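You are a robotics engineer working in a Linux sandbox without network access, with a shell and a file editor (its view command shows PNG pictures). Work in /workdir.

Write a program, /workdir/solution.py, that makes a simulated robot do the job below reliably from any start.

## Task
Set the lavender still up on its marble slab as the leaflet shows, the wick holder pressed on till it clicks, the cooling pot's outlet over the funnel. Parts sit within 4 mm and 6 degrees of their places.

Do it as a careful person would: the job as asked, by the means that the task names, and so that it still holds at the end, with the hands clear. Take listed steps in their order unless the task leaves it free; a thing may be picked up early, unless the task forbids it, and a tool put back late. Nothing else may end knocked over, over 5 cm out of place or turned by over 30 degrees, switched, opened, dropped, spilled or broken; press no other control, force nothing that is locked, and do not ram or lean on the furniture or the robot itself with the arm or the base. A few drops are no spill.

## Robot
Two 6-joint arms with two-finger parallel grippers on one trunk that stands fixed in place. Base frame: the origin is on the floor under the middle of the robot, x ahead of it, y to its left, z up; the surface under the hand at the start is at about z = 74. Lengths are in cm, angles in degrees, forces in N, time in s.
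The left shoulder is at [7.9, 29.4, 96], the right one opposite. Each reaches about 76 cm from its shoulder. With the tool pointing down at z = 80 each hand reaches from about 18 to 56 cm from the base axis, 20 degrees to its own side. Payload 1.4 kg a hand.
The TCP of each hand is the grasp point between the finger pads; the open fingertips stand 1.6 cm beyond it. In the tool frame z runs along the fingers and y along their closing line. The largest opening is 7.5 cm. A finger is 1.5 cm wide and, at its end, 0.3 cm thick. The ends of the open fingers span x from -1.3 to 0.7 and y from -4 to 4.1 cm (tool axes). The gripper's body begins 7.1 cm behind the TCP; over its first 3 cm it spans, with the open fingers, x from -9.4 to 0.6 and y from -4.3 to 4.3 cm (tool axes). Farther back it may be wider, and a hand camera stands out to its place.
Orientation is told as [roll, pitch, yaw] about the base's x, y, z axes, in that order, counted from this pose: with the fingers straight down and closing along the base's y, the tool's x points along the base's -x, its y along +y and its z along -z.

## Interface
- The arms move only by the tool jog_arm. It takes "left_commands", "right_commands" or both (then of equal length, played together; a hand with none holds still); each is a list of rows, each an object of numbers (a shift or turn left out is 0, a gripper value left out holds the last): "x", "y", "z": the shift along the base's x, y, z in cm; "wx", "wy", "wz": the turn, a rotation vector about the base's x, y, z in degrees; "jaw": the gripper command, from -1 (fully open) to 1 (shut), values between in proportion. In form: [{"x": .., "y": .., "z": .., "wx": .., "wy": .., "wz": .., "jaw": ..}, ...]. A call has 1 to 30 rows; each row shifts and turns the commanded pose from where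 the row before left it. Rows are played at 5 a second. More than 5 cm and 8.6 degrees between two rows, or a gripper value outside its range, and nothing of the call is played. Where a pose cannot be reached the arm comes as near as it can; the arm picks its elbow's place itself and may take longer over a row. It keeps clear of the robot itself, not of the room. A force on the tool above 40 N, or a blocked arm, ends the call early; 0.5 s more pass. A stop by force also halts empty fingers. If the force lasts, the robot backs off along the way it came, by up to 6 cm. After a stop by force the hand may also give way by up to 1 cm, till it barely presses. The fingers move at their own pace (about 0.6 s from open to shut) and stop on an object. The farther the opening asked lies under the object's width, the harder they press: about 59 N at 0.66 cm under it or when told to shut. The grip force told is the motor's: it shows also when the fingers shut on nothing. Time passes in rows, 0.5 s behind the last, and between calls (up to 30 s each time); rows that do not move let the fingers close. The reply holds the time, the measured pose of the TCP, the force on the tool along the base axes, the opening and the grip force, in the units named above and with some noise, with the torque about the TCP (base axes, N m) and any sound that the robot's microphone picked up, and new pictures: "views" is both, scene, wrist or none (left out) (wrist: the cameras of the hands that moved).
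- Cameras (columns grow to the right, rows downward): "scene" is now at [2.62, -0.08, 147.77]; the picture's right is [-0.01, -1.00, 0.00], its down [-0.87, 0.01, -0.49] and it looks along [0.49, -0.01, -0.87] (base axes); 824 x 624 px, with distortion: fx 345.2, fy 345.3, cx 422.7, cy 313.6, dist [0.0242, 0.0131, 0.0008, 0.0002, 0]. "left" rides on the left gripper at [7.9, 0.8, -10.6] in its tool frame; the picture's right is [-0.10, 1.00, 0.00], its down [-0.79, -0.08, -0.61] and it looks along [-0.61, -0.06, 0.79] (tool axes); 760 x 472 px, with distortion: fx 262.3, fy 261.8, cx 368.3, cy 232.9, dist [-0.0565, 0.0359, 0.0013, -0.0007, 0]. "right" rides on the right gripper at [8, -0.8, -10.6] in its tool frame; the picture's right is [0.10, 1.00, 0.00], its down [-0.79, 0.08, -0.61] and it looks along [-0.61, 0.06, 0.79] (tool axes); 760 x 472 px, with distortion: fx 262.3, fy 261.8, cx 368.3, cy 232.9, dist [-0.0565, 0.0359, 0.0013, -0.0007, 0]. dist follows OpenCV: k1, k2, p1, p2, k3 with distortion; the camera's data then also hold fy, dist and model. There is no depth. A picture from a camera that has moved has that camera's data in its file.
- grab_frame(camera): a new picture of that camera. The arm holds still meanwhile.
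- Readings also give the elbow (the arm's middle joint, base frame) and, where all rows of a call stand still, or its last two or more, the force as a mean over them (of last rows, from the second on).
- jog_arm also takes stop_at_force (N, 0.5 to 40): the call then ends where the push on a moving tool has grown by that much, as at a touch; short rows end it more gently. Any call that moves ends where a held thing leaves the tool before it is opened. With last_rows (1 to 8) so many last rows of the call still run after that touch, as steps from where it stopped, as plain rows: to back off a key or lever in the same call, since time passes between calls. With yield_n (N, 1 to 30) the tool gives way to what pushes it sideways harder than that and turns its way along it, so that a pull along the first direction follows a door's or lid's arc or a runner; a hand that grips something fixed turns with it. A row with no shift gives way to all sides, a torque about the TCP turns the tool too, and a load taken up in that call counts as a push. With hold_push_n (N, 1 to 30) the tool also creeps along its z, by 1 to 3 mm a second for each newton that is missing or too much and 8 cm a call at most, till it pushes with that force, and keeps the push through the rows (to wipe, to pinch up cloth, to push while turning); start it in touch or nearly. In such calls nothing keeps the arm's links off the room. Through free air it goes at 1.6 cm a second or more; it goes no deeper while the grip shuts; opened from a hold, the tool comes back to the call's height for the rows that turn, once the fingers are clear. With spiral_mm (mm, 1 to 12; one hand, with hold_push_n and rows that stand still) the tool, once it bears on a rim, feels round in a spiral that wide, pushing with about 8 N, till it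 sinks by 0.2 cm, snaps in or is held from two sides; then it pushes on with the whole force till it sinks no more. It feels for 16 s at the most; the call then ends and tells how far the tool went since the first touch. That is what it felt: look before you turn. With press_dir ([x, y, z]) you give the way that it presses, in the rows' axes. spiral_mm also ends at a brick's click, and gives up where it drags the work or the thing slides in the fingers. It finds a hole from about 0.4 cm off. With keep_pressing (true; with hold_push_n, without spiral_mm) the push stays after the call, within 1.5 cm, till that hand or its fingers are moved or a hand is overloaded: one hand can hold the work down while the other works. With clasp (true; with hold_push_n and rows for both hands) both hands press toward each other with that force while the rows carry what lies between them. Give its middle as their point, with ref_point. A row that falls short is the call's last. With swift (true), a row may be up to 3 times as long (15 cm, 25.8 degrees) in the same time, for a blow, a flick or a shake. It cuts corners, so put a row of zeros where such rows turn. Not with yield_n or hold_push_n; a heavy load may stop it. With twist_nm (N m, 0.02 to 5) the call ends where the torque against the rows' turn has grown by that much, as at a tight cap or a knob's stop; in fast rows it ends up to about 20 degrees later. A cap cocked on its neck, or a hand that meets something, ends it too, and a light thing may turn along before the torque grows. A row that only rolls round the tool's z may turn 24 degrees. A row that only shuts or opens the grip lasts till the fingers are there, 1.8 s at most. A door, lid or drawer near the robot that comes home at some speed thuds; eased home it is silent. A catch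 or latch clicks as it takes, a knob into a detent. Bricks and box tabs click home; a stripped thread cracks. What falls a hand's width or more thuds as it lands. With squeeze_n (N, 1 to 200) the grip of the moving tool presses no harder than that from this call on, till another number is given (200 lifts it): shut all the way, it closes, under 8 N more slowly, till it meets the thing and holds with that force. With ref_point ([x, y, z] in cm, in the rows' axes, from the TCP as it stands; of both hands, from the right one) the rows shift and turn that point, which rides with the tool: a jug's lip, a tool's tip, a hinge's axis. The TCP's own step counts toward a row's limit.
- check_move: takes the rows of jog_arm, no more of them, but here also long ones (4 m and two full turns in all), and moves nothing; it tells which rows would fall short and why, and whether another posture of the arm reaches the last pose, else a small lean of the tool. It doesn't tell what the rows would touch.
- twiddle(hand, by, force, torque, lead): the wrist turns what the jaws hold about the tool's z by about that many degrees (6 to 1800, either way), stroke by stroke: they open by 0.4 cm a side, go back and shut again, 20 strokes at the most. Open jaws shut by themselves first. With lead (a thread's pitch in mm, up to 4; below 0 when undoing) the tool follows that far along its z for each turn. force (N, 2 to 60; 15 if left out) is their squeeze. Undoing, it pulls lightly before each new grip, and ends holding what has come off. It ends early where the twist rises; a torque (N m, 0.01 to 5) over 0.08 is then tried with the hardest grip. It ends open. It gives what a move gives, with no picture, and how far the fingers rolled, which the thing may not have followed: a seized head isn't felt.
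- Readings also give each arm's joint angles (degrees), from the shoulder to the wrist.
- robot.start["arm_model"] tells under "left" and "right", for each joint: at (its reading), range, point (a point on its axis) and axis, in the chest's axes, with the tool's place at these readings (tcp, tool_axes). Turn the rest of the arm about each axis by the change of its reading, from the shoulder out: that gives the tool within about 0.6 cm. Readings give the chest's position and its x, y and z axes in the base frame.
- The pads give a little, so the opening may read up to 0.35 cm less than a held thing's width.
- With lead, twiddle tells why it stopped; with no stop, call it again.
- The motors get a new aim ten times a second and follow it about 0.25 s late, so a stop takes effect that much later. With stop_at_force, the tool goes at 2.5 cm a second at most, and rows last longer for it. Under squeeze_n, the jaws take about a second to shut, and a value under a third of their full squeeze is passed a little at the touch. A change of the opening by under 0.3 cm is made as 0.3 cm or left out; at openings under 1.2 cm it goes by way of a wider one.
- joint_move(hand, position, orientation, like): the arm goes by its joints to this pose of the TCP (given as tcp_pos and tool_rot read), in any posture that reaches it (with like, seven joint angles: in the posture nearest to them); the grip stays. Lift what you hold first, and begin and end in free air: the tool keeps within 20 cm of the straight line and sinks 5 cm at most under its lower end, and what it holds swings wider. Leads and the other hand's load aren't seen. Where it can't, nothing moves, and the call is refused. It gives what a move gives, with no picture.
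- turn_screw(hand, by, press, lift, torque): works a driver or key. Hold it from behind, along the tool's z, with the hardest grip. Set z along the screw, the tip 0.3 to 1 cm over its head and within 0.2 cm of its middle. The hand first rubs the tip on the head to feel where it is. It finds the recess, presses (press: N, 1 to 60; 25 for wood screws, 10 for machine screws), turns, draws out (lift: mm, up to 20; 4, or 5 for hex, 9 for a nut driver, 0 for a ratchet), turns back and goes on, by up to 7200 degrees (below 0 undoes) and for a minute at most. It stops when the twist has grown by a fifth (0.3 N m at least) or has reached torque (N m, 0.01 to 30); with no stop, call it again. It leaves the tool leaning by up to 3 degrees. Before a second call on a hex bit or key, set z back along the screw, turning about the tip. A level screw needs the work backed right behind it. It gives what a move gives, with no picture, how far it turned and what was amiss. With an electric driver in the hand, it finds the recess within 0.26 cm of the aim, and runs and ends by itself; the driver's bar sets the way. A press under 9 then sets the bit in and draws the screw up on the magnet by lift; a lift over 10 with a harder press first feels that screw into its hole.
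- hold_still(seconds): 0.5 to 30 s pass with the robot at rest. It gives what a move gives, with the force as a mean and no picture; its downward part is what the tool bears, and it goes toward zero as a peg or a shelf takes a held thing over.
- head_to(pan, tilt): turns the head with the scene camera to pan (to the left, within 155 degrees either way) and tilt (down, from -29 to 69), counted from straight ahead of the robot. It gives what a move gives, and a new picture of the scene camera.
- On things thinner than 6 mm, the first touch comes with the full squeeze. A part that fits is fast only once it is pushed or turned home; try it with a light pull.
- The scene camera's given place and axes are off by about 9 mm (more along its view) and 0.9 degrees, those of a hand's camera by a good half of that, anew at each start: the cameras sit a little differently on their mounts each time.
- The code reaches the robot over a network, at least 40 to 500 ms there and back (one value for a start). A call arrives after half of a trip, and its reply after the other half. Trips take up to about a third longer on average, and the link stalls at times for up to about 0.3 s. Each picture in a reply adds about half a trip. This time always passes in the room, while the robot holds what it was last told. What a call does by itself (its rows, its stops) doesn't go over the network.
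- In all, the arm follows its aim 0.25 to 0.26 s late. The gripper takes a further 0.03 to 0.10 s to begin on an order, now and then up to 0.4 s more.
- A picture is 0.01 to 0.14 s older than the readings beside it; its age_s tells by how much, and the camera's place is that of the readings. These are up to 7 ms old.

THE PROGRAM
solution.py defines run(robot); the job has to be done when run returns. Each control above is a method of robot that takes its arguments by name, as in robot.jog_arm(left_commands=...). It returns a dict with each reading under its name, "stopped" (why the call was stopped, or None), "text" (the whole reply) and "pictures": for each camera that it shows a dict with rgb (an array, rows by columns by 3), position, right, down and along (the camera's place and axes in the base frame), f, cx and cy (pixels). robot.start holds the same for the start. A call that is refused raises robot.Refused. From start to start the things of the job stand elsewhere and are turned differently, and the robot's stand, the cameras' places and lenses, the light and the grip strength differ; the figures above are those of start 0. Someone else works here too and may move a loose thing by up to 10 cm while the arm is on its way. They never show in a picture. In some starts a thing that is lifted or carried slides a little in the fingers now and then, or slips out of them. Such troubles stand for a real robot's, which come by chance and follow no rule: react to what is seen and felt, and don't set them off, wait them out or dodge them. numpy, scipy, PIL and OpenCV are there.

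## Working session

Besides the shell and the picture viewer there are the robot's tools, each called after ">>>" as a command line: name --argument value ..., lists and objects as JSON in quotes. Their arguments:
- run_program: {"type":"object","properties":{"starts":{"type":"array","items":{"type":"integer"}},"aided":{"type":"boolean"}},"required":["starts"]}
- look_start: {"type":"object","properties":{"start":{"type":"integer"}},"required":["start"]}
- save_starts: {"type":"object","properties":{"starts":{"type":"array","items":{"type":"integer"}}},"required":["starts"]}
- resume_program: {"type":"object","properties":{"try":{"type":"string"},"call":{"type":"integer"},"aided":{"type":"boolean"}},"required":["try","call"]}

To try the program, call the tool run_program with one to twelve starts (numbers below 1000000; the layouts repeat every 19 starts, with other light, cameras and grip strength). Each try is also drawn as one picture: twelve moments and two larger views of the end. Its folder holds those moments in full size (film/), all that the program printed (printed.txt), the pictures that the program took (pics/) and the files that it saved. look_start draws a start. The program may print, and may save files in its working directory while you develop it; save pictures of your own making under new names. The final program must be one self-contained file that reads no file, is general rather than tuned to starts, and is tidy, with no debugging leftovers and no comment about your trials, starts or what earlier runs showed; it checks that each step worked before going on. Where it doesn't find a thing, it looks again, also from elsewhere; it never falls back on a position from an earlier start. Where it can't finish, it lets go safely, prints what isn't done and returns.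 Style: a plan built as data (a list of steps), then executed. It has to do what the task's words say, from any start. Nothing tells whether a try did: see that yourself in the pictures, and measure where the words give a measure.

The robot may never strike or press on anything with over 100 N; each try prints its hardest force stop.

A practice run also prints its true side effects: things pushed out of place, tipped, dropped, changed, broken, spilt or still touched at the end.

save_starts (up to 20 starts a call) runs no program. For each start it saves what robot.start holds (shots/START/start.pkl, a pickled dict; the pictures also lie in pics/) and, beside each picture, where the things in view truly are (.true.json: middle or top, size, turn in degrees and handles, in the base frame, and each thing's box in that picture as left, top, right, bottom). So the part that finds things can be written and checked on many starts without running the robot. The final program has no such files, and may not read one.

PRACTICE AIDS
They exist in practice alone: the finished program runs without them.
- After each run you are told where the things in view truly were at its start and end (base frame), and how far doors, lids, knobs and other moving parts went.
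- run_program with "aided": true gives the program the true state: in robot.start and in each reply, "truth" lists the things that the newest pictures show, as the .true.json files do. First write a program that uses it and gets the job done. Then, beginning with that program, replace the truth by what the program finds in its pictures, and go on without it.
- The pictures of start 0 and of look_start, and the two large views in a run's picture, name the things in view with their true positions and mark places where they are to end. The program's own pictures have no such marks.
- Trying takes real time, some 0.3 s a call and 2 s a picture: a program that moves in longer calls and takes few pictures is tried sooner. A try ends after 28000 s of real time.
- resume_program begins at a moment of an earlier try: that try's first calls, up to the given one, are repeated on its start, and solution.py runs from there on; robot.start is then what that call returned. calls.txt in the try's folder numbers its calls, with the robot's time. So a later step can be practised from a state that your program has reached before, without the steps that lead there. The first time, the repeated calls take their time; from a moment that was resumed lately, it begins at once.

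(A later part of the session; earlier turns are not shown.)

```bash
cd /workdir/dev; export OMP_NUM_THREADS=1 OPENBLAS_NUM_THREADS=1; python lg.py 048_start105 40 135 | cut -c1-260
```

```text
40 t111 r306 take_hold/glide 4r  [ 63.56 -35.89  83.73] F [0. 0. 2.] w 3.63 
41 t113 r308 take_hold/line_up/trim 3r  [ 63.46 -35.8   83.65] F [-0. -0.  1.] w 3.63 
42 t114 r310 take_hold/set_opening 1r {'squeeze_n': 60.0} [ 63.36 -35.81  83.57] F [-0. -1. -0.] w 1.48 
43 t116 r317 glide 8r  [ 63.41 -35.84  88.06] F [-1. -0. -4.] w 1.47 
   load 1.06
   see43 pip67 the56 pip50 | true-sla [ 17.1 -29.2   8.5] err [1.23 0.5  0.04] tilt 1/0.8
44 t122 r338 go/travel 14r  [ 40.82 -32.66  91.63] F [ 6. -1. -1.] w 1.44 
   load 1.11
45 t125 r348 glide 11r  [ 40.77 -32.66  85.27] F [0. 0. 2.] w 1.44 
   load 1.14
46 t126 r351 withdraw/set_opening 1r  [ 41.   -32.69  85.29] F [-0.  0.  3.] w 3.64 
47 t128 r356 withdraw/lift/glide 11r  [ 41.05 -32.69  96.29] F [ 0.  0. -2.] w 3.64 
PLAN thermometer onto  right cost 16.0 pitch 58
48 t140 r397 go/catch_up 0r  [ 41.15 -32.71  96.51] F [ 0.  0. -2.] w 3.64 
49 t146 r410 go/travel 26r  [ 76.8  -38.98  82.38] F [1. 0. 2.] w 5.04 
   see49 the47 | true-sla [ 30.5 -25.1   0.1] err [1.47 1.22 0.07] tilt 0/0.0
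PRINT trouble the thermometer stands elsewhere than it seemed
50 t147 r413 withdraw/set_opening 1r  [ 76.79 -38.96  82.34] F [-0. -0.  1.] w 5.04 
PLAN thermometer onto  right cost 26.3 pitch 58
51 t156 r443 go/catch_up 0r  [ 76.73 -38.85  82.09] F [ 1. -0.  2.] w 5.04 
52 t159 r449 go/travel 11r  [ 76.52 -37.96  81.69] F [ 6. -1. -2.] w 5.04 
   see52 the35 | true-sla [ 30.5 -25.1   0.1] err [1.7  1.23 0.07] tilt 0/0.0
53 t163 r457 glide 14r  [ 76.68 -38.17  78.31] F [-3. -0.  4.] w 5.04 
   see53 the32 | true-sla [ 30.5 -25.1   0.1] err [1.67 1.17 0.07] tilt 0/0.0
54 t167 r465 glide 12r  [ 76.18 -38.65  77.15] F [-9.  1.  8.] w 5.04 
55 t169 r470 line_up/trim 8r  [ 76.81 -38.6   77.64] F [-1.  0.  6.] w 5.04 
56 t171 r474 line_up/trim 9r  [ 76.59 -38.63  77.83] F [-2. -0. -2.] w 5.04 
57 t173 r478 line_up/trim 8r  [ 76.62 -38.5   77.53] F [-7.  1.  5.] w 5.04 
58 t174 r480 line_up/look 1r  [ 76.62 -38.5   77.53] F [-7.  1.  5.] w 5.04 
   see58 the51 | true-sla [ 30.5 -25.1   0.1] err [1.63 1.28 0.07] tilt 0/0.0
59 t177 r487 line_up/trim 8r  [ 76.43 -38.3   77.44] F [-9.  0.  8.] w 5.04 
60 t179 r492 line_up/trim 8r  [ 76.54 -38.41  77.41] F [-4.  1.  5.] w 5.04 
61 t181 r496 line_up/trim 8r  [ 76.41 -38.29  77.38] F [-6.  1.  9.] w 5.04 
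62 t182 r499 line_up/look 1r  [ 76.41 -38.28  77.38] F [-6.  0.  8.] w 5.04 
   see62 the54 | true-sla [ 30.5 -25.1   0.1] err [1.59 1.27 0.07] tilt 0/0.0
63 t185 r507 line_up/trim 8r  [ 76.6  -38.32  77.38] F [-1. -0.  6.] w 5.04 
64 t187 r513 line_up/trim 9r  [ 76.51 -38.3   77.64] F [ 6. -1. -2.] w 5.04 
65 t189 r520 line_up/trim 8r  [ 76.57 -38.36  77.43] F [-3. -0.  5.] w 5.04 
66 t190 r523 line_up/look 1r  [ 76.57 -38.35  77.43] F [-2. -0.  2.] w 5.04 
   see66 the54 | true-sla [ 30.5 -25.1   0.1] err [1.59 1.26 0.07] tilt 0/0.0
67 t193 r530 line_up/trim 9r  [ 76.45 -38.36  77.66] F [ 6. -2. -2.] w 5.04 
68 t195 r536 line_up/trim 8r  [ 76.59 -38.35  77.41] F [-2.  0.  4.] w 5.04 
69 t198 r542 line_up/trim 9r  [ 76.54 -38.31  77.65] F [ 5. -0. -1.] w 5.04 
70 t198 r546 line_up/look 1r  [ 76.54 -38.3   77.66] F [ 4. -0. -1.] w 5.04 
   see70 the55 | true-sla [ 30.5 -25.1   0.1] err [1.57 1.27 0.07] tilt 0/0.0
PRINT trouble the hand does not line up with the thermometer
71 t200 r549 withdraw/set_opening 1r  [ 76.55 -38.3   77.67] F [ 4. -1. -2.] w 5.04 
72 t202 r555 withdraw/lift/glide 10r  [ 76.92 -38.38  81.56] F [ 4. -0. -2.] w 5.04 
PLAN thermometer onto  right cost 29.1 pitch 58
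73 t210 r579 go/catch_up 0r  [ 76.99 -38.4   81.75] F [ 5. -1. -3.] w 5.04 
74 t213 r586 go/travel 10r  [ 75.87 -38.26  80.76] F [ 7. -1. -3.] w 5.04 
   see74 the47 | true-sla [ 30.5 -25.1   0.1] err [1.47 1.08 0.07] tilt 0/0.0
75 t216 r595 glide 12r  [ 76.51 -38.68  78.04] F [-3.  1.  2.] w 5.04 
   see75 the45 | true-sla [ 30.5 -25.1   0.1] err [1.36 1.11 0.07] tilt 0/0.0
76 t220 r603 glide 11r  [ 76.21 -38.63  77.42] F [-9.  1.  8.] w 5.04 
77 t222 r608 line_up/trim 8r  [ 76.13 -38.55  77.39] F [-6. -1.  7.] w 5.04 
78 t224 r615 line_up/trim 8r  [ 76.27 -38.55  77.42] F [-7. -0.  6.] w 5.04 
79 t226 r620 line_up/trim 8r  [ 76.16 -38.56  77.41] F [-6.  1.  9.] w 5.04 
80 t227 r623 line_up/look 1r  [ 76.16 -38.56  77.41] F [-6.  1.  9.] w 5.04 
   see80 the55 | true-sla [ 30.5 -25.1   0.1] err [1.35 1.17 0.07] tilt 0/0.0
81 t230 r630 line_up/trim 8r  [ 76.25 -38.39  77.41] F [-6.  1.  6.] w 5.04 
82 t232 r635 line_up/trim 8r  [ 76.12 -38.46  77.4 ] F [-4.  1.  9.] w 5.04 
83 t234 r641 line_up/trim 8r  [ 76.19 -38.41  77.43] F [-4. -0.  7.] w 5.04 
84 t235 r644 line_up/look 1r  [ 76.19 -38.4   77.43] F [-6.  1.  7.] w 5.04 
   see84 the52 | true-sla [ 30.5 -25.1   0.1] err [1.35 1.16 0.07] tilt 0/0.0
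85 t237 r652 line_up/trim 8r  [ 76.14 -38.41  77.4 ] F [-4.  1.  9.] w 5.04 
86 t240 r657 line_up/trim 8r  [ 76.19 -38.4   77.42] F [-4.  0.  7.] w 5.04 
87 t242 r663 line_up/trim 8r  [ 76.11 -38.41  77.4 ] F [-2.  0.  8.] w 5.04 
88 t243 r666 line_up/look 1r  [ 76.11 -38.41  77.4 ] F [-2.  0. 10.] w 5.04 
   see88 the54 | true-sla [ 30.5 -25.1   0.1] err [1.32 1.16 0.07] tilt 0/0.0
89 t245 r671 line_up/trim 8r  [ 76.23 -38.39  77.43] F [-6.  0.  7.] w 5.04 
90 t247 r675 line_up/trim 8r  [ 76.18 -38.43  77.4 ] F [-6.  0.  8.] w 5.04 
91 t250 r680 line_up/trim 8r  [ 76.16 -38.44  77.4 ] F [-6.  1. 10.] w 5.04 
92 t250 r683 line_up/look 1r  [ 76.16 -38.44  77.4 ] F [-6.  1.  8.] w 5.04 
   see92 the52 | true-sla [ 30.5 -25.1   0.1] err [1.32 1.16 0.07] tilt 0/0.0
PRINT trouble the hand does not line up with the thermometer
93 t252 r685 withdraw/set_opening 1r  [ 76.16 -38.44  77.4 ] F [-6.  0.  9.] w 5.04 
94 t255 r690 withdraw/lift/glide 12r  [ 76.42 -38.5   82.95] F [ 4. -0. -2.] w 5.04 
```

```bash
cd /workdir/dev; cat src/80_job.py
```

```text
# ------------------------------------------------------------------------------------ the job

# Tool poses from which the left hand surveys its side of the table: x, y, z, azimuth, pitch.
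VANTAGES = [(38, 26, 101, -20, 10), (49, 40, 97, 35, 30), (43, 6, 99, -55, 35), (33, 22, 95, 25, -10)]
# The spaces that the arms keep out of as long as the slab or the leaflet has not been seen.
UNSEEN = {"slab": Part("table", [Block("table", (26, -60, TABLE), (90, 60, TABLE + 13))]),
          "leaflet": Part("table", [Block("table", (60, -45, TABLE), (90, 45, TABLE + 30))])}
# How far from the middle of its seat a part is lowered, try after try.
SEEKING = 0.22 * np.array([(0, 0, 0), (0, 0, 0), (-1, 0, 0), (1, 0, 0), (0, 1, 0), (0, -1, 0)])
SHOVED = spreads((1.0, 1.0, 0), (0, 0, 3))
JOSTLED = spreads(0.2, 1)
SETTLED = spreads(0.3, (5, 5, 2))
UPSET = spreads((0.7, 0.7, 0.25), (5, 5, 0))
# How much the errors of a hand's place and turn count when it closes on a part.
GRIP_WEIGHTS = np.array([1, 1.2, 0.8, 3, 3, 3])
# The forces of one press after another, and how each swells and ebbs from row to row.
PRESSES = (19, 25, 31, 37, 42)
SWELL = np.r_[np.linspace(0.1, 1, 10), 1, 1, np.linspace(0.8, 0, 5)]
# How often a step is tried, and how often it may meet with the same trouble.
ATTEMPTS, REPEATS = 18, 4


class Job:
    """Works through the plan with both arms, one at a time."""

    def __init__(self, robot, plan):
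        self.robot, self.plan, self.scene, self.random = robot, plan, Scene(), np.random.default_rng(0)
        self.arms = {hand: Arm(robot, self.scene, hand) for hand in SIDES}
        self.done, self.doubtful, self.transfer = [], set(), None
        self.lost, self.losses, self.first_view, self.first_frames = {}, Counter(), None, {}

    # Moving about.

    def held(self, arm):
        return next((name for name in self.scene.things if self.scene.carriers[name] == arm.hand), None)

    def room(self, arm, opening):
        held = self.held(arm)
        load = apply(self.scene.frames[held], KIT[held].skin) if held else np.zeros((0, 3))
        things = self.scene.placed(held) + [(UNSEEN[name], np.eye(4)) for name in self.scene.missing if name in UNSEEN]
        return Room(self.scene, arm.hand, things, opening, load, self.arms[OTHER[arm.hand]].joints)

    def go(self, arm, posture, opening=None, look=False):
        """Takes an arm, with what it holds, to a posture along a free route."""
        if not self.held(arm):
            arm.catch_up()
        route = self.room(arm, max(arm.opening, opening or 0)).route(arm.joints, posture, self.random)
        arm.travel(*route, opening=opening, look=look)

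    def park(self, arm):
        if abs(arm.joints - PARKED[arm.hand]).max() > 4:
            self.go(arm, PARKED[arm.hand])

    # Looking.

    def is_gone(self, name, found):
        """Whether a thing that ought to be in plain view is not there."""
        return found and found.outline.share > 0.6 and found.quality < 0.15 and self.scene.presence(name, found) < 0.2

    def lose(self, name, touched=False):
        """Forgets where a part is. One that was touched, or was lost before, may have fallen."""
        scene = self.scene
        self.losses[name] += 1 + touched
        self.lost[name] = scene.frame(name)
        self.done = [step for step in self.done if step.part != name or step.clicks]
        for each in ("pipe", "pipe rest") if name in ("pipe", "pipe rest") else (name,):
            if each == name or not (scene.carriers[each] or each in self.built or is_fallen(scene.frame(each))):
                scene.lose(each)

    @property
    def built(self):
        return {name for step in self.done for name in (step.part, step.onto)}

    def study(self, arm, name, mishap=None):
        """Learns from the picture that came with the arm's last move; returns the named part's fit."""
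        camera = arm.hand + " camera"
        fits = self.scene.see(self.scene.view(camera, arm.reply["pictures"][arm.hand]), camera, name, mishap)
        for other in fits.keys() - self.built - {name, self.held(arm)}:
            if self.is_gone(other, fits[other]):
                self.lose(other)
        return fits.get(name)

    def sight(self, arm, name, mishap=None, touched=False):
        """Studies the last picture, and if need be a second one, which has to show the part unless that is hidden."""
        found = self.study(arm, name, mishap)
        if found and found.quality < 0.2:
            arm.look()
            found = self.study(arm, name, mishap)
        if found and found.quality < 0.2:
            self.lose(name, touched)
            raise Trouble(f"the {name} is not where it should be")

    def watch(self, arm, tilt=2.5):
        """Studies the last picture for how the held part lies in the fingers."""
        name, step = self.held(arm), self.transfer.step
        if not self.grips(arm):
            raise Trouble(f"the {name} has slipped out")
        twists = bool(KIT[name].period)
        self.scene.doubt(name, self.scene.slip(name, 0.1, 0.035, 0.5, 0.3, 2 * twists))
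        self.study(arm, name, self.scene.slip(name, 0.5, (0.2, 0.1, 0.2), 9, tilt, 9 * twists))
        if step.onto in self.scene.missing:
            raise Trouble(f"the {step.onto} has been moved")

    def search(self, camera, picture):
        """Looks all over a picture for the missing parts that stand on the table; returns the view."""
        scene, view = self.scene, self.scene.view(camera, picture)
        if scene.missing:
            known = {name: scene.frame(name) for name in scene.things}
            for name, frame in survey(view, scene.missing, known).items():
                scene.add(name, frame)
        scene.see(view, camera)
        return view

    def search_from_head(self):
        """Forgets the things that the head sees to be gone, and looks for all that are missing."""
        for arm in self.arms.values():
            self.park(arm)
        picture = self.robot.head_to(pan=0, tilt=57)["pictures"]["scene"]
        if "head" not in self.scene.frames:
            self.scene.put("head", View(picture).eye, spreads((0.7, 0.7, 0.9), 0.7))
        view = self.scene.view("head", picture)
        for name in [*(step.part for step in reversed(PLAN)), "pipe rest", "slab"]:
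            if name in self.scene.things and self.is_gone(name, self.scene.try_fit(view, "head", name, JOSTLED)):
                self.lose(name, touched=name in self.built)
        return self.search("head", picture)

    def peer(self, arm, tool):
        """The picture that an open hand takes at a pose; None if it has no room there."""
        self.park(self.arms[OTHER[arm.hand]])
        with suppress(Trouble):
            posture = arm.posture(tool)
            if self.room(arm, WIDEST).gaps(posture[None])[1].min() > TRAVEL_GAP:
                self.go(arm, posture, WIDEST, look=True)
                return arm.reply["pictures"][arm.hand]
        return None

    def tour(self):
        """Takes each hand to its vantages, and yields it with the pictures that it takes there."""
        for (hand, side), (x, y, z, azimuth, pitch) in product(SIDES.items(), VANTAGES):
            if picture := self.peer(self.arms[hand], pose((x, y * side, z), aim(float(azimuth * side), float(pitch)))):
                yield hand, picture

    def close_views(self, spot, distance):
        """Yields views of a spot from the handiest places, each from a new side."""
        sights = []
        for hand, tool, sight in lookouts(self.scene, spot, distance):
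            if all(sight @ other < 0.82 for other in sights) and (picture := self.peer(self.arms[hand], tool)):
                sights.append(sight)
                view = self.scene.view(hand + " camera", picture)
                self.scene.see(view, hand + " camera")
                yield view

    def leads(self, name, hunches, spots, overview):
        """Yields the places to look at for a lost part, each with how much is new there since the beginning.

        What is new, hidden from the head or near the part's last place comes first.
        """
        frames, things = {other: self.scene.frame(other) for other in self.scene.things}, self.scene.placed()
        moved = [(KIT[other], frame) for other, frame in frames.items()
                 if norm((frame - self.first_frames.get(other, 0))[:3, 3]) > 1.5]
        places = np.vstack([*(apply(hunch, KIT[name].mark) for hunch in hunches), onto_tops(spots, things)])
        new = novelty(overview, self.first_view, name, places, moved)
        promise = new + 0.2 * hiding_places(overview, places, things) - 0.008 * norm((places - places[0])[:, :2])
        promise[:len(hunches)] += 0.25
        for _ in range(LEADS):
            best = promise.argmax()
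            yield places[best], new[best]
            apart = norm(places - places[best])
            promise -= (apart < 4) + 0.3 * (apart < 7)

    def track_down(self, name, last, overview):
        """Looks closely at one place after another, till it is plain where and how a lost part rests.

        The more often it was lost, the plainer that has to be before the other places are left out.
        """
        scene, hunches, finds = self.scene, [last, self.scene.frame(name)], []
        scene.lose(name)
        spots = inner_spots(overview, scene.placed())
        for place, new in self.leads(name, hunches, spots, overview):
            views = list(islice(self.close_views(place, 5.5 + 1.2 * KIT[name].radius), 2))
            score, frame = recognise(views, name, spots[norm((spots - place)[:, :2]) < 6.5], scene.placed(), hunches)
            finds.append((score + 0.25 * new, frame, views))
            if finds[-1][0] > RECOGNISED + 0.07 * self.losses[name]:
                break
        score, frame, views = max(finds, key=first)
        if score > RECOGNISED:
            if frame[2, 3] < TABLE + 0.4 and lean(frame) < 7:
                scene.add(name, standing((*frame[:2, 3], TABLE), heading(frame[:3, 0])))
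            else:
                scene.add(name, frame, spreads((0.6, 0.6, 0.2), 3))
            for view in views:
                if name in scene.unsure:
                    scene.check_yaw(view, name)

    def find(self, needed):
        """Looks for the missing parts with the head, and then for the lost and needed ones with the hands."""
        if set(self.scene.missing) - {"leaflet"}:
            overview = self.search_from_head()
            for name, last in list(self.lost.items()):
                if name not in (*LARGE, "leaflet") and (self.losses[name] > 1 or name in self.scene.missing):
                    self.track_down(name, last, overview)
                if name in self.scene.things or name not in needed:
                    del self.lost[name]
        pictures = self.tour()
        while needed.intersection(self.scene.missing) and (seen := next(pictures, None)):
            self.search(seen[0] + " camera", seen[1])
        for name in needed.intersection(self.scene.missing):
            self.lost.setdefault(name, standing((45, 0, TABLE)))
            raise Trouble(f"the {name} is nowhere to be seen")

    def check_tip(self, name):
        """Looks at a part from up to three sides, till it is plain which way its tip points."""
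        views = islice(self.close_views(apply(self.scene.frame(name), KIT[name].mark)[0], 14), 3)
        while KIT[name].tip and name in self.scene.unsure and next(views, None):
            pass

    def get_to_know(self):
        """Finds the parts, and the errors of each arm from how the table looks to its camera."""
        for arm in self.arms.values():
            self.scene.see_fingers(arm.hand, self.robot.start["pictures"][arm.hand])
        self.first_view = self.search_from_head()
        self.scene.see_edge(self.first_view)
        for hand, picture in self.tour():
            self.scene.see_fingers(hand, picture)
            self.search(hand + " camera", picture)
        self.first_frames = {name: self.scene.frame(name) for name in self.scene.things}

    # Taking and giving.

    def grips(self, arm):
        return arm.opening > self.transfer.grip.width / 2.5

    def line_up(self, arm, tool):
        """Trims the open hand about the part; for a meagre grip, till a picture shows that the tips are right."""
        for tolerance in (0.2, 0.25, 0.3, 0.45):
            arm.trim(tool(0), PAD, GRIP_WEIGHTS, 0.17, tries=3)
            if not self.transfer.grip.meagre:
                return
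            arm.look()
            self.study(arm, self.transfer.step.part)
            if arm.trim(tool(0), PAD, GRIP_WEIGHTS, tolerance, tries=0) < tolerance:
                return
        raise Trouble(f"the hand does not line up with the {self.transfer.step.part}")

    def take_hold(self, arm):
        """Lines the open hand up with the part by sight and grips it."""
        transfer, scene = self.transfer, self.scene
        name, grip = transfer.step.part, transfer.grip
        part, planned = KIT[name], scene.frame(name)

        def tool(lift):
            return drawn_back(scene.frame(name) @ transfer.tool, lift, transfer.axial)

        scene.tried.append((arm.hand, tool(0)))
        self.park(self.arms[OTHER[arm.hand]])
        self.go(arm, arm.posture(tool(transfer.rise)), grip.opening, look=True)
        scene.doubt(name, SHOVED)
        self.sight(arm, name)
        cost = self.room(arm, grip.opening).awkwardness(tool(0)[None], (0, 1.5, transfer.rise), 0.1, transfer.axial)
        if np.isinf(cost).any() or norm(apply(scene.frame(name), part.skin) - apply(planned, part.skin)).max() > 1.2:
            raise Trouble(f"the {name} stands elsewhere than it seemed")
        arm.glide(tool(transfer.rise - 1), tool(0.7), look=True)
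        self.sight(arm, name, SHOVED)
        arm.glide(tool(0), stride=0.5)
        self.line_up(arm, tool)
        arm.set_opening(0, squeeze_n=grip.squeeze)
        if not (self.grips(arm) and -0.5 < arm.opening - grip.width < 0.35):
            self.lose(name, touched=True)
            raise Trouble(f"the fingers did not close on the {name} as they should")
        scene.gripped(name, arm.hand, grip)
        self.doubtful.discard(name)

    def pick(self, arm):
        """Grips the part and lifts it."""
        self.take_hold(arm)
        name = self.held(arm)
        arm.bear(KIT[name].weight, apply(self.scene.frames[name], KIT[name].middle)[0], doubt=0.25)
        arm.glide(raised(arm.tool, 1.2), raised(arm.tool, self.transfer.rise), look=True)
        self.watch(arm, tilt=6)

    def slide(self, arm):
        """Grips the empty pipe rest by its post and slides it over the table; its way back is added to the plan."""
        self.take_hold(arm)
        if self.plan[-1].part != "pipe rest":
            self.plan = self.plan + [rest_moved(self.scene, np.zeros(3))]
        arm.glide(seat(self.scene, self.transfer.step) @ np.linalg.inv(self.scene.frames["pipe rest"]), stride=0.5)
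        self.release(arm)
        self.sight(arm, "pipe rest", SHOVED)

    def carry(self, arm):
        """Takes the held part to above its seat; if it has shifted in the fingers on the way, plans anew."""
        step = self.transfer.step
        for _ in range(3):
            landing = Landing(arm, self.transfer)
            if np.isinf(landing.cost):
                raise Trouble(f"the {step.part} hangs so that it can't be put in its place")
            planned = landing.tool(0)
            self.go(arm, arm.posture(landing.tool(step.approach)), look=True)
            self.watch(arm)
            if norm(motion_between(planned, landing.tool(0)) * (1, 1, 1, 15, 15, 15)) < 1.3:
                break
        return landing

    def lower(self, arm, landing, aside):
        """Lines the held part up just above its seat and lowers it; tells whether it went in."""
        step = landing.step
        arm.glide(landing.tool(step.approach - 0.7), landing.tool(step.depth + 0.6), look=True)
        arm.bear(arm.load, arm.load_point)
        self.watch(arm)
        landing.poise(aside)
        landing.sink()
        arm.look()
        self.watch(arm)
        return self.press(arm, landing) if step.clicks else landing.height < step.entered

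    def press(self, arm, landing):
        """Presses the held part down and eases off again, harder each time, till it clicks."""
        resting, home, load = arm.joints, raised(arm.tool, -landing.height), arm.load
        for force in PRESSES:
            with suppress(Trouble):
                if not arm.clicked:
                    arm.push(resting, 3 + (force - 3) * SWELL, landing.foot)
        arm.bear(load)
        arm.follow(np.array([arm.posture(home) if arm.clicked else resting] * 2))
        return arm.clicked

    def place(self, arm):
        """Puts the held part into its seat, lets it go and looks at it.

        Where it doesn't go in, what it is to stand on may sit askew; then that step is done over.
        """
        landing = self.carry(arm)
        onto = landing.step.onto
        below = next((step for step in self.done if step.part == onto), None)
        for aside in SEEKING:
            if self.lower(arm, landing, aside):
                self.release(arm)
                return self.sight(arm, landing.name, SETTLED, touched=True)
            arm.glide(raised(arm.tool, landing.step.approach - 0.7 - landing.height), look=True)
            found = self.study(arm, onto, UPSET) if below else None
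            if found and self.is_gone(onto, found):
                self.lose(onto, touched=True)
            if below and not self.is_done(below):
                break
        if below:
            self.done.remove(below)
            self.doubtful.add(onto)
        raise Trouble(f"the {landing.name} does not go into its seat")

    def release(self, arm):
        """Lets the held part rest in its seat, opens and draws the hand up."""
        step = self.transfer.step
        self.scene.seated(step, seat(self.scene, step))
        if arm.load > 0.5:
            arm.push(arm.joints, np.linspace(-arm.load, 0, 4)[1:], arm.load_point)
        arm.bear(0)
        arm.set_opening(self.transfer.grip.opening)
        arm.glide(drawn_back(arm.tool, self.transfer.rise, self.transfer.axial), look=True)

    # Mishaps.

    def lift(self, arm, height):
        """Lifts a hand by a height, or as far as it easily goes."""
        lifts = [raised(arm.tool, share * height) for share in (1, 0.7, 0.45, 0.25, 0.12)]
        for tool in islice((tool for tool in lifts if joint_room(self.scene.posture(arm.hand, tool)) > 2), 1):
            arm.glide(tool)

    def withdraw(self, arm):
        """Opens a hand and lifts it; what it held has to be looked for."""
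        if self.held(arm):
            self.lose(self.held(arm), touched=True)
        arm.bear(0)
        arm.set_opening(max(arm.opening, self.transfer.grip.opening))
        self.lift(arm, 11)

    def set_down(self, arm):
        """Puts the held part on a free place, from where it can be gripped anew."""
        name = self.held(arm)
        stops = chain(*(islice(stopovers(self.scene, name, self.random, lying), 30) for lying in (False, True)))
        landings = [Landing(arm, replace(self.transfer, step=stop)) for stop in stops]
        best = min(landings, key=lambda landing: landing.cost + 5 * bool(landing.step.lie), default=None)
        if not best or np.isinf(best.cost):
            return self.shed(arm)
        self.transfer = best.transfer
        self.place(arm)

    def shed(self, arm):
        """Lets the held part go just above a free place on the table, as upright as the arm can hold it there."""
        name, room = self.held(arm), self.room(arm, WIDEST)
        axes = aim(*np.meshgrid(np.arange(0, 360, 45.0), np.arange(-15, 55, 15.0))).reshape(-1, 3, 3)
        lowest = (np.vstack([room.load, FINGERTIP]) @ axes[:, 2].T).min(0)
        spots = self.random.uniform(*np.c_[MIDDLE, [TABLE + 0.6] * 2], (60, 1, 3))
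        tools = pose(spots - np.outer(lowest, UP), axes).reshape(-1, 4, 4)
        held = tools @ self.scene.frames[name]
        gaps = self.scene.clearance(apply(held, KIT[name].middle)[:, 0], name) - KIT[name].radius
        costs = room.awkwardness(tools, (0, 6)) + 0.1 * lean(held) + 2 * np.maximum(4 - gaps, 0)
        if np.isinf(costs.min()):
            raise Trouble(f"there is no room for the {name}")
        tool = tools[costs.argmin()]
        self.go(arm, arm.posture(raised(tool, 6)))
        arm.glide(raised(tool, -0.3), stride=0.8)
        self.withdraw(arm)

    def recover(self):
        """Leaves the working hand empty and in free air."""
        arm = self.arms[self.transfer.hand]
        if self.held(arm) in (None, "pipe rest") or not self.grips(arm):
            self.withdraw(arm)
        elif self.transfer.step.clicks and arm.clicked:
            self.release(arm)
        else:
            self.lift(arm, 1.5)
            put_away = self.set_down if self.transfer.step in self.plan else self.shed
            put_away(arm)
        self.transfer = None

    def leave(self):
        """Puts down what is still held, slides the pipe rest back if it was moved, and takes the hands away."""
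        ways_back = [step for step in self.to_do if step.part == "pipe rest"]
        for _ in range(4):
            with suppress(Trouble, ValueError, self.robot.Refused):
                if self.transfer:
                    self.recover()
                if ways_back:
                    self.advance(ways_back.pop())
                for arm in self.arms.values():
                    self.park(arm)

    # The plan.

    def is_done(self, step):
        """Whether a part has clicked home or, for the others, sits upright in the middle of its seat."""
        if step.clicks:
            return any(arm.clicked for arm in self.arms.values())
        known = {step.part, step.onto} <= {"", *self.scene.things}
        if not known or self.scene.carriers[step.part] or step.part in self.doubtful:
            return False
        frame, goal, part = self.scene.frame(step.part), seat(self.scene, step), KIT[step.part]
        turn = wrapped(heading(frame[:3, 0]) - heading(goal[:3, 0]), part.period or 1)
        off = apply(frame, part.feet) - apply(goal, part.feet)
        if not step.onto:
            return norm(off).max() < 2 and abs(turn) < 12
        return norm(off[:, :2]).max() < 0.38 and abs(off[:, 2]).max() < 0.35 and max(lean(frame), abs(turn)) < 4.5

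    @property
    def to_do(self):
        return [step for step in self.plan if step not in self.done]

    @property
    def movable(self):
        """The parts that still wait on the table, and the pipe rest when it is empty."""
        names = [step.part for step in self.to_do[1:] if step.part not in self.built]
        names += ["pipe rest"] * ("pipe" in self.built and self.to_do[0].part != "pipe rest")
        frames = {name: self.scene.frame(name) for name in names if name in self.scene.things}
        return [name for name, frame in frames.items() if frame[2, 3] < TABLE + 0.3 and not is_fallen(frame)]

    def choose(self, step):
        """The next transfer for a step: of its part or, where that is hemmed in, of a neighbour."""
        transfer = next_transfer(self.scene, step, self.random)
        if not transfer or transfer.cost > BEARABLE:
            transfer = clearing(self.scene, step.part, self.movable, self.random) or transfer
        if not transfer:
            self.lose(step.part)
            raise Trouble(f"no arm can take the {step.part} to its place")
        return transfer

    def advance(self, step):
        """Takes the part of a step to its seat or a stopover, or makes room for that; notes when the step is done."""
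        if not self.is_done(step):
            self.transfer = self.choose(step)
            arm = self.arms[self.transfer.hand]
            if self.transfer.step.part == "pipe rest":
                self.slide(arm)
            else:
                self.pick(arm)
                self.place(arm)
            self.transfer = None
        if self.is_done(step):
            self.done.append(step)
            for arm in self.arms.values():
                arm.clicked = False

    def attempt(self, step):
        """Frees the hands, finds what a step needs and, unless an earlier step has come undone, works on it."""
        if self.transfer:
            self.recover()
        if not self.is_done(step):
            self.find({step.part, step.onto})
            self.check_tip(step.part)
        if step == self.to_do[0]:
            self.advance(step)

    def carry_out(self):
        """Does the steps in their order, and goes on to the next only when one is seen to be done."""
        attempts, troubles = Counter(), defaultdict(Counter)
        while self.to_do:
            step = self.to_do[0]
            attempts[step] += 1
            if attempts[step] > ATTEMPTS or max(troubles[step].values(), default=0) > REPEATS:
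                raise Trouble(f"the {step.part} does not get to its place")
            try:
                self.attempt(step)
                if not self.to_do:
                    self.search_from_head()
            except (Trouble, ValueError) as trouble:
                print(f"Trouble with the {step.part}: {trouble}.")
                troubles[step][str(trouble)] += 1


def run(robot):
    job = Job(robot, PLAN)
    try:
        job.get_to_know()
        job.carry_out()
    except (Trouble, ValueError, robot.Refused) as trouble:
        print(f"Stopped: {trouble}.")
        job.leave()
    undone = [f"{step.part} onto {step.onto or 'its place'}" for step in job.to_do]
    print("Not done: " + ", ".join(undone) + "." if undone else "The still is set up.")
```

```bash
cd /workdir/dev; cat src/60_control.py src/70_plan.py
```

```text
# -------------------------------------------------------------------------------- arm control

# Degrees by which each joint trails its command, and how that grows with the N m that it bears.
FRICTION_LAG = np.array([0.365, 0.4, 0.6, 1.05, 1.01, 0.79])
LAG_PER_MOMENT = np.array([0, 0.135, 0.079, 0.13, 0, 0])
SAG_PER_MOMENT = np.array([0, -0.029, -0.04, -0.025, 0, 0])
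STICTION = np.array([0.12, 0.06, 0.18, 0.1, 0.09, 0.06])
# The share of its last shortfall by which a joint falls short again when it goes on the same way.
PERSISTENCE = np.array([0.3, 0.55, 0.2, 0, 0, 0.2])
STIFFNESS = np.radians([80, 80, 80, 10, 10, 10])
JITTER = np.array([0.125, 0.096, 0.165, 0.112, 0.177, 0.104])
COMMAND_NOISE = spreads(0.07, 0.13)
STRETCHED = 38.0
ROW_KEYS = ("x", "y", "z", "wx", "wy", "wz")


class Arm:
    """Drives one arm to joint readings, leading each joint by the lag of its friction and its load."""

    def __init__(self, robot, scene, hand):
        self.robot, self.scene, self.hand, self.linkage = robot, scene, hand, LINKAGES[hand]
        self.sense, self.short, self.lag, self.clicked = np.zeros(6), np.zeros(6), FRICTION_LAG, False
        self.read(robot.start)
        self.command = self.joints
        self.bear(0)

    @property
    def tool(self):
        return self.scene.frame(self.hand)

    def bear(self, load, point=PAD, doubt=0.0):
        """Sets the weight in N that hangs on a point of the tool; below 0, the tool presses down.

        While there is doubt about it, it is learned from how far the moves fall short.
        """
        self.load, self.load_point, self.load_variance = load, point, doubt ** 2

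    def give(self, joints):
        """The degrees by which each joint has to be led for each newton of load."""
        point = apply(self.linkage.tool(joints), self.load_point)[0]
        return np.degrees(self.linkage.jacobian(joints, point)[2]) / 100 / STIFFNESS

    def read(self, reply):
        axes = Rotation.from_euler("xyz", reply[self.hand + "_tool_rot"], degrees=True).as_matrix()
        self.joints = self.linkage.solve(pose(reply[self.hand + "_tcp_pos"], axes @ POINTING_DOWN))
        self.reply, self.opening = reply, reply[self.hand + "_gripper_width"]
        self.clicked |= any(sound in str(reply.get("heard")) for sound in ("snap", "click"))
        self.scene.moved(self.hand, self.joints, self.sense)
        self.scene.openings[self.hand] = self.opening

    def jog(self, rows, **options):
        self.read(self.robot.jog_arm(**{self.hand + "_commands": rows}, **options))
        if self.reply["stopped"]:
            self.command = self.joints
            raise Trouble(self.reply["stopped"])
        if "out of reach" in self.reply["text"]:
            reply = self.reply
            self.catch_up()
            self.reply = reply

    def catch_up(self):
        """Gives the last command anew: a row that falls short changes it, and so does a stop of either arm."""
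        tool = self.linkage.tool(self.command)
        turn = Rotation.from_matrix(tool[:3, :3] @ POINTING_DOWN).as_euler("xyz", degrees=True)
        with suppress(self.robot.Refused):
            self.read(self.robot.joint_move(hand=self.hand, position=tool[:3, 3].tolist(), orientation=turn.tolist(),
                                            like=np.insert(self.command, 2, 0).tolist()))

    def look(self):
        self.jog([{"z": 0.0}], views="wrist")

    def set_opening(self, opening, **options):
        self.jog([{"jaw": jaw_for(opening)}], **options)

    def lead(self, posture, moving=True):
        """The command that brings the joints to a posture."""
        moments, bent = self.linkage.weight_moments(posture), self.load * self.give(posture)
        lag = self.lag + LAG_PER_MOMENT * abs(moments - bent * STIFFNESS)
        lead = SAG_PER_MOMENT * moments + bent + self.sense * lag * np.where(moving, 1, 0.25)
        return np.clip(posture + lead, JOINT_LOW, JOINT_HIGH)

    def play(self, commands, opening=None, look=False):
        """Plays one row for each command, comes to rest (a stretched arm takes longer) and may take a picture."""
        tools, rows = self.linkage.tool(np.array([self.command, *commands])), []
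        for start, end in zip(tools, tools[1:]):
            motion = motion_between(start, end) * np.repeat([1, np.degrees(1)], 3)
            count = int(max(norm(motion[:3]) / 4.9, norm(motion[3:]) / 8.4)) + 1
            rows += [dict(zip(ROW_KEYS, map(float, motion / count))) for _ in range(count)]
        rows += [{"z": 0.0}] * (1 + look + 5 * int(commands[-1][2] < STRETCHED))
        if opening is not None:
            rows[0]["jaw"] = jaw_for(opening)
        self.command = commands[-1]
        for begin in range(0, len(rows), 30):
            self.jog(rows[begin:begin + 30], **({"views": "wrist"} if look and begin + 30 >= len(rows) else {}))

    def push(self, posture, forces, point):
        """Presses straight down with a point of the tool, one force a row, on what it rests on in that posture."""
        commands = []
        for force in forces:
            self.bear(-force, point)
            commands.append(self.lead(posture))
        self.play(commands)

    def follow(self, postures, **options):
        """Goes through postures, one a row, and learns the load from how far the joints fall short."""
        moving = abs(postures - self.joints).max(0) > 0.04
        commands, last = [], self.joints
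        for posture in postures:
            self.sense = np.clip(self.sense + (posture - last) / 0.05, -1, 1)
            commands.append(self.lead(posture, moving))
            last = posture
        self.play(commands, **options)
        self.short, give = np.clip((last - self.joints) * self.sense * moving, -0.25, 0.6), self.give(last)
        gain = self.load_variance * give * moving * (abs(self.sense) == 1) / (2 * JITTER) ** 2
        self.load += gain @ (last - self.joints) / (1 + gain @ give)
        self.load_variance /= 1 + gain @ give

    def travel(self, waypoints, speed, **options):
        """Goes through postures in free air, easing into and out of each, and learns the joints' lag.

        It goes more slowly toward a stretched posture, in which the arm would swing on for long.
        """
        postures, speed = [], speed * np.interp(waypoints[-1][2], (30, 55), (0.55, 1))
        for start, end in zip(waypoints, waypoints[1:]):
            tools = self.linkage.tool(np.linspace(start, end, 9))
            turn = Rotation.from_matrix(tools[1:, :3, :3] @ tools[:-1, :3, :3].swapaxes(1, 2)).magnitude()
            steps = np.maximum(norm(np.diff(tools[:, :3, 3], axis=0)) / 4.4, np.degrees(turn) / 7.6)
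            along = np.r_[0, np.cumsum(np.maximum(steps, abs(end - start).max() / 80) + 1e-9)] / speed
            strides = np.r_[0.5, np.ones(max(int(np.ceil(along[-1] - 1.4)), 0)), 0.65, 0.25]
            shares = np.interp(np.cumsum(strides) / strides.sum() * along[-1], along, np.linspace(0, 1, 9))
            postures += list(start + shares[:, None] * (end - start))
        self.follow(np.array(postures), **options)
        self.lag = self.lag + 0.12 * (abs(end - start) > 2) * np.clip((end - self.joints) * self.sense, -0.5, 0.5)

    def posture(self, tool):
        joints = self.scene.posture(self.hand, tool)
        if joint_room(joints) < 0:
            raise Trouble(f"out of the {self.hand} arm's reach")
        return joints

    def glide(self, *tools, stride=1.3, **options):
        """Moves the tool along straight lines through poses, `stride` cm a row at most."""
        postures, start = [], self.linkage.tool(self.joints)
        for tool in tools:
            motion = motion_between(start, self.linkage.tool(self.posture(tool)))
            count = int(max(norm(motion[:3]) / stride, np.degrees(norm(motion[3:])) / 5)) + 1
            postures += [self.linkage.solve(nudged(start, motion * (k + 1) / count)) for k in range(count)]
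            start = nudged(start, motion)
        postures.insert(-1, 0.7 * postures[-1] + 0.3 * ([self.joints] + postures)[-2])
        self.follow(np.array(postures), **options)

    def trim(self, tool, point, weights, tolerance, tries=4):
        """Brings a point that rides with the tool to its goal, moving as few joints as will do.

        Each joint that moves adds its own jitter. Returns the weighted error that is left.
        """
        for attempt in range(tries + 1):
            now = self.tool @ pose(point)
            error = motion_between(now, tool @ pose(point)) * weights
            if norm(error) < tolerance or attempt == tries:
                break
            used = np.array(list(product((0, 1), repeat=6)))
            slopes = self.linkage.jacobian(self.joints, now[:3, 3]) * weights[:, None] * used[:, None]
            steps = np.linalg.pinv(slopes) @ error * used
            inverse = np.linalg.inv(self.linkage.jacobian(self.joints, self.tool[:3, 3]))
            noise = np.diag(JITTER ** 2) + inverse @ COMMAND_NOISE @ inverse.T
            risk = norm(error - np.einsum("nab,nb->na", slopes, steps)) ** 2 + (0.012 * norm(steps) ** 2) ** 2
            risk += np.einsum("nab,bc,nac->n", slopes, noise, slopes)
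            if risk.argmin() == 0:
                break
            step = steps[risk.argmin()]
            step -= self.scene.errors[self.hand][BACKLASH] * (np.sign(step) - self.sense) * (step != 0)
            step += np.sign(step) * (STICTION + PERSISTENCE * self.short * (step * self.sense > 0))
            self.follow(self.joints + np.array([[0.6], [1]]) * step)
        return norm(error)


def jaw_for(opening):
    return float(np.clip(1 - 2 * opening / WIDEST, -1, 1))


# ----------------------------------------------------------------------------------- planning

FAR = 4.0
TRAVEL_GAP = 2.6
PACE = np.array([0.2, 0.2, 0.16, 0.13, 0.13, 0.13])
TRUNK = Part("black", [Block("black", (-12, -46, 70), (17.3, 46, 87)), Block("black", (-6, -7, 87), (7, 7, 155)),
                       *(rod("black", (6, 30 * side, 87), (6, 30 * side, 100), 8.5) for side in SIDES.values())])
PARKED = {hand: LINKAGES[hand].solve(pose((25, 48 * side, 100), aim(40.0 * side, 0.0))) for hand, side in SIDES.items()}
OTHER = {"left": "right", "right": "left"}


class Room:
    """What one arm has to keep clear of, with the opening and the load that it has."""

    def __init__(self, scene, hand, things, opening, load=np.zeros((0, 3)), other_posture=None):
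        self.linkage, self.things, self.opening, self.load = LINKAGES[hand], things, opening, load
        self.bias, self.shift = scene.bias(hand, scene.postures[hand][0]), scene.errors[hand][BASE]
        self.tried = [apply(tool, 10 * np.eye(3)) for used, tool in scene.tried if used == hand]
        other = LINKAGES[OTHER[hand]]
        centres, radii = other.spheres(PARKED[OTHER[hand]] if other_posture is None else other_posture, WIDEST)
        self.other_arm = [(centre, radius + 2) for centre, radius in zip(centres, radii) if radius > 3]

    def gaps(self, joints):
        """The spheres' centres at these readings, and how far each is from touching anything."""
        centres, radii = self.linkage.spheres(joints + self.bias, self.opening, self.load)
        centres += self.shift
        points, size = centres.reshape(-1, 3), np.tile(radii, len(joints))
        gap = np.minimum(points[:, 2] - TABLE - size, FAR)
        for part, frame in self.things:
            near = norm(points - apply(frame, part.middle)) < part.radius + size + FAR
            if near.any():
                gap[near] = np.minimum(gap[near], part.distance(local(frame, points[near])) - size[near])
        for centre, radius in self.other_arm:
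            gap = np.minimum(gap, norm(points - centre) - radius - size)
        gap = gap.reshape(centres.shape[:2])
        count = len(radii) - self.linkage.limb_count
        hand = centres[:, :count]
        own = [TRUNK.distance(hand.reshape(-1, 3)).reshape(-1, count)]
        own += [norm(hand - centres[:, k, None]) - radii[k] + 1 for k in range(count, count + 8)]
        gap[:, :count] = np.minimum(gap[:, :count], np.min(own, axis=0) - radii[:count])
        return centres, gap

    def awkwardness(self, tools, lifts, care=1.0, axial=False):
        """How ill the arm is placed at tool poses and drawn back from them; infinite where it can't be there."""
        spare, slant = np.inf, 180 - lean(tools)
        for along_fingers in (False, True)[:1 + axial]:
            ways = pose(-self.shift) @ drawn_back(tools[..., None, :, :], np.array(lifts), along_fingers)
            joints = self.linkage.solve(ways) - self.bias
            spare = np.minimum(spare, joint_room(joints).min(-1))
        bend = joints[..., 2].min(-1) - JOINT_LOW[2]
        cost = 3 * np.exp(-abs(spare) / 9) + 4 * np.exp(-abs(bend) / 14) + 0.5 * (slant / 50) ** 2
        cost += sum(2.5 * np.exp(-norm(apply(tools, 10 * np.eye(3)) - marks).max(-1) / 3) for marks in self.tried)
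        cost = np.where((spare > 2.5 * care) & (slant < 92), cost, np.inf)
        within = np.isfinite(cost)
        if within.any():
            gaps = self.gaps(joints[within].reshape(-1, 6))[1].reshape(within.sum(), len(lifts), -1).min(1)
            fingers, rest = np.split(gaps, [2 * len(self.linkage.finger)], axis=1)
            rest = rest.min(1)
            blocked = (fingers.min(1) < 0.08 * care) | (rest < 0.4 * care)
            cramped = 0.1 * np.exp(-abs(fingers) / 0.4).sum(1) + 5 * sum(np.exp(-abs(rest) / cm) for cm in (1.1, 0.3))
            cost[within] += np.where(blocked, np.inf, cramped)
        return cost

    def route(self, start, goal, random):
        """Waypoints from one posture to another by a lazily checked road map, and a safe speed."""
        ends = np.array([start, goal])
        end_centres, end_gaps = self.gaps(ends)

        def clear(postures):
            centres, gap = self.gaps(postures)
            away = norm(centres[:, None] - end_centres)
            return (gap >= np.minimum((end_gaps - 0.25 + 0.1 * margin * away).min(1), margin)).all(1)

        def passable(a, b):
            return clear(np.linspace(a, b, int(abs(b - a) @ PACE * 2) + 3)[1:-1]).all()

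        margin = TRAVEL_GAP
        if passable(start, goal):
            return ends, 1.0
        lifts = self.linkage.solve(raised(self.linkage.tool(ends)[:, None], np.array([3, 6, 10, 15, 21, 28])))
        for count, spread, margin in ((50, 0.6, TRAVEL_GAP), (160, 1.0, 1.9), (300, 1.5, 1.2)):
            strays = start + random.uniform(-0.1, 1.1, (count, 1)) * (goal - start)
            strays += spread * random.normal((0, -12, -5, 8, 0, 0), (14, 18, 20, 22, 14, 20), (count, 6))
            nodes = np.vstack([lifts.reshape(-1, 6), strays])
            nodes = nodes[joint_room(nodes) > 2]
            nodes = np.vstack([ends, nodes[clear(nodes)]])
            cost, checked = norm((nodes[:, None] - nodes) * PACE) + 1.0, set()
            cost[0, 1] = cost[1, 0] = np.inf
            for _ in range(120):
                length, before = dijkstra(cost, indices=0, return_predecessors=True)
                if np.isinf(length[1]):
                    break
                path = [1]
                while path[0] != 0:
                    path.insert(0, before[path[0]])
                for a, b in zip(path, path[1:]):
                    if (a, b) not in checked and not passable(nodes[a], nodes[b]):
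                        cost[a, b] = cost[b, a] = np.inf
                        break
                    checked.add((a, b))
                else:
                    return nodes[path], margin / TRAVEL_GAP
        raise Trouble("no free way for the arm")
```

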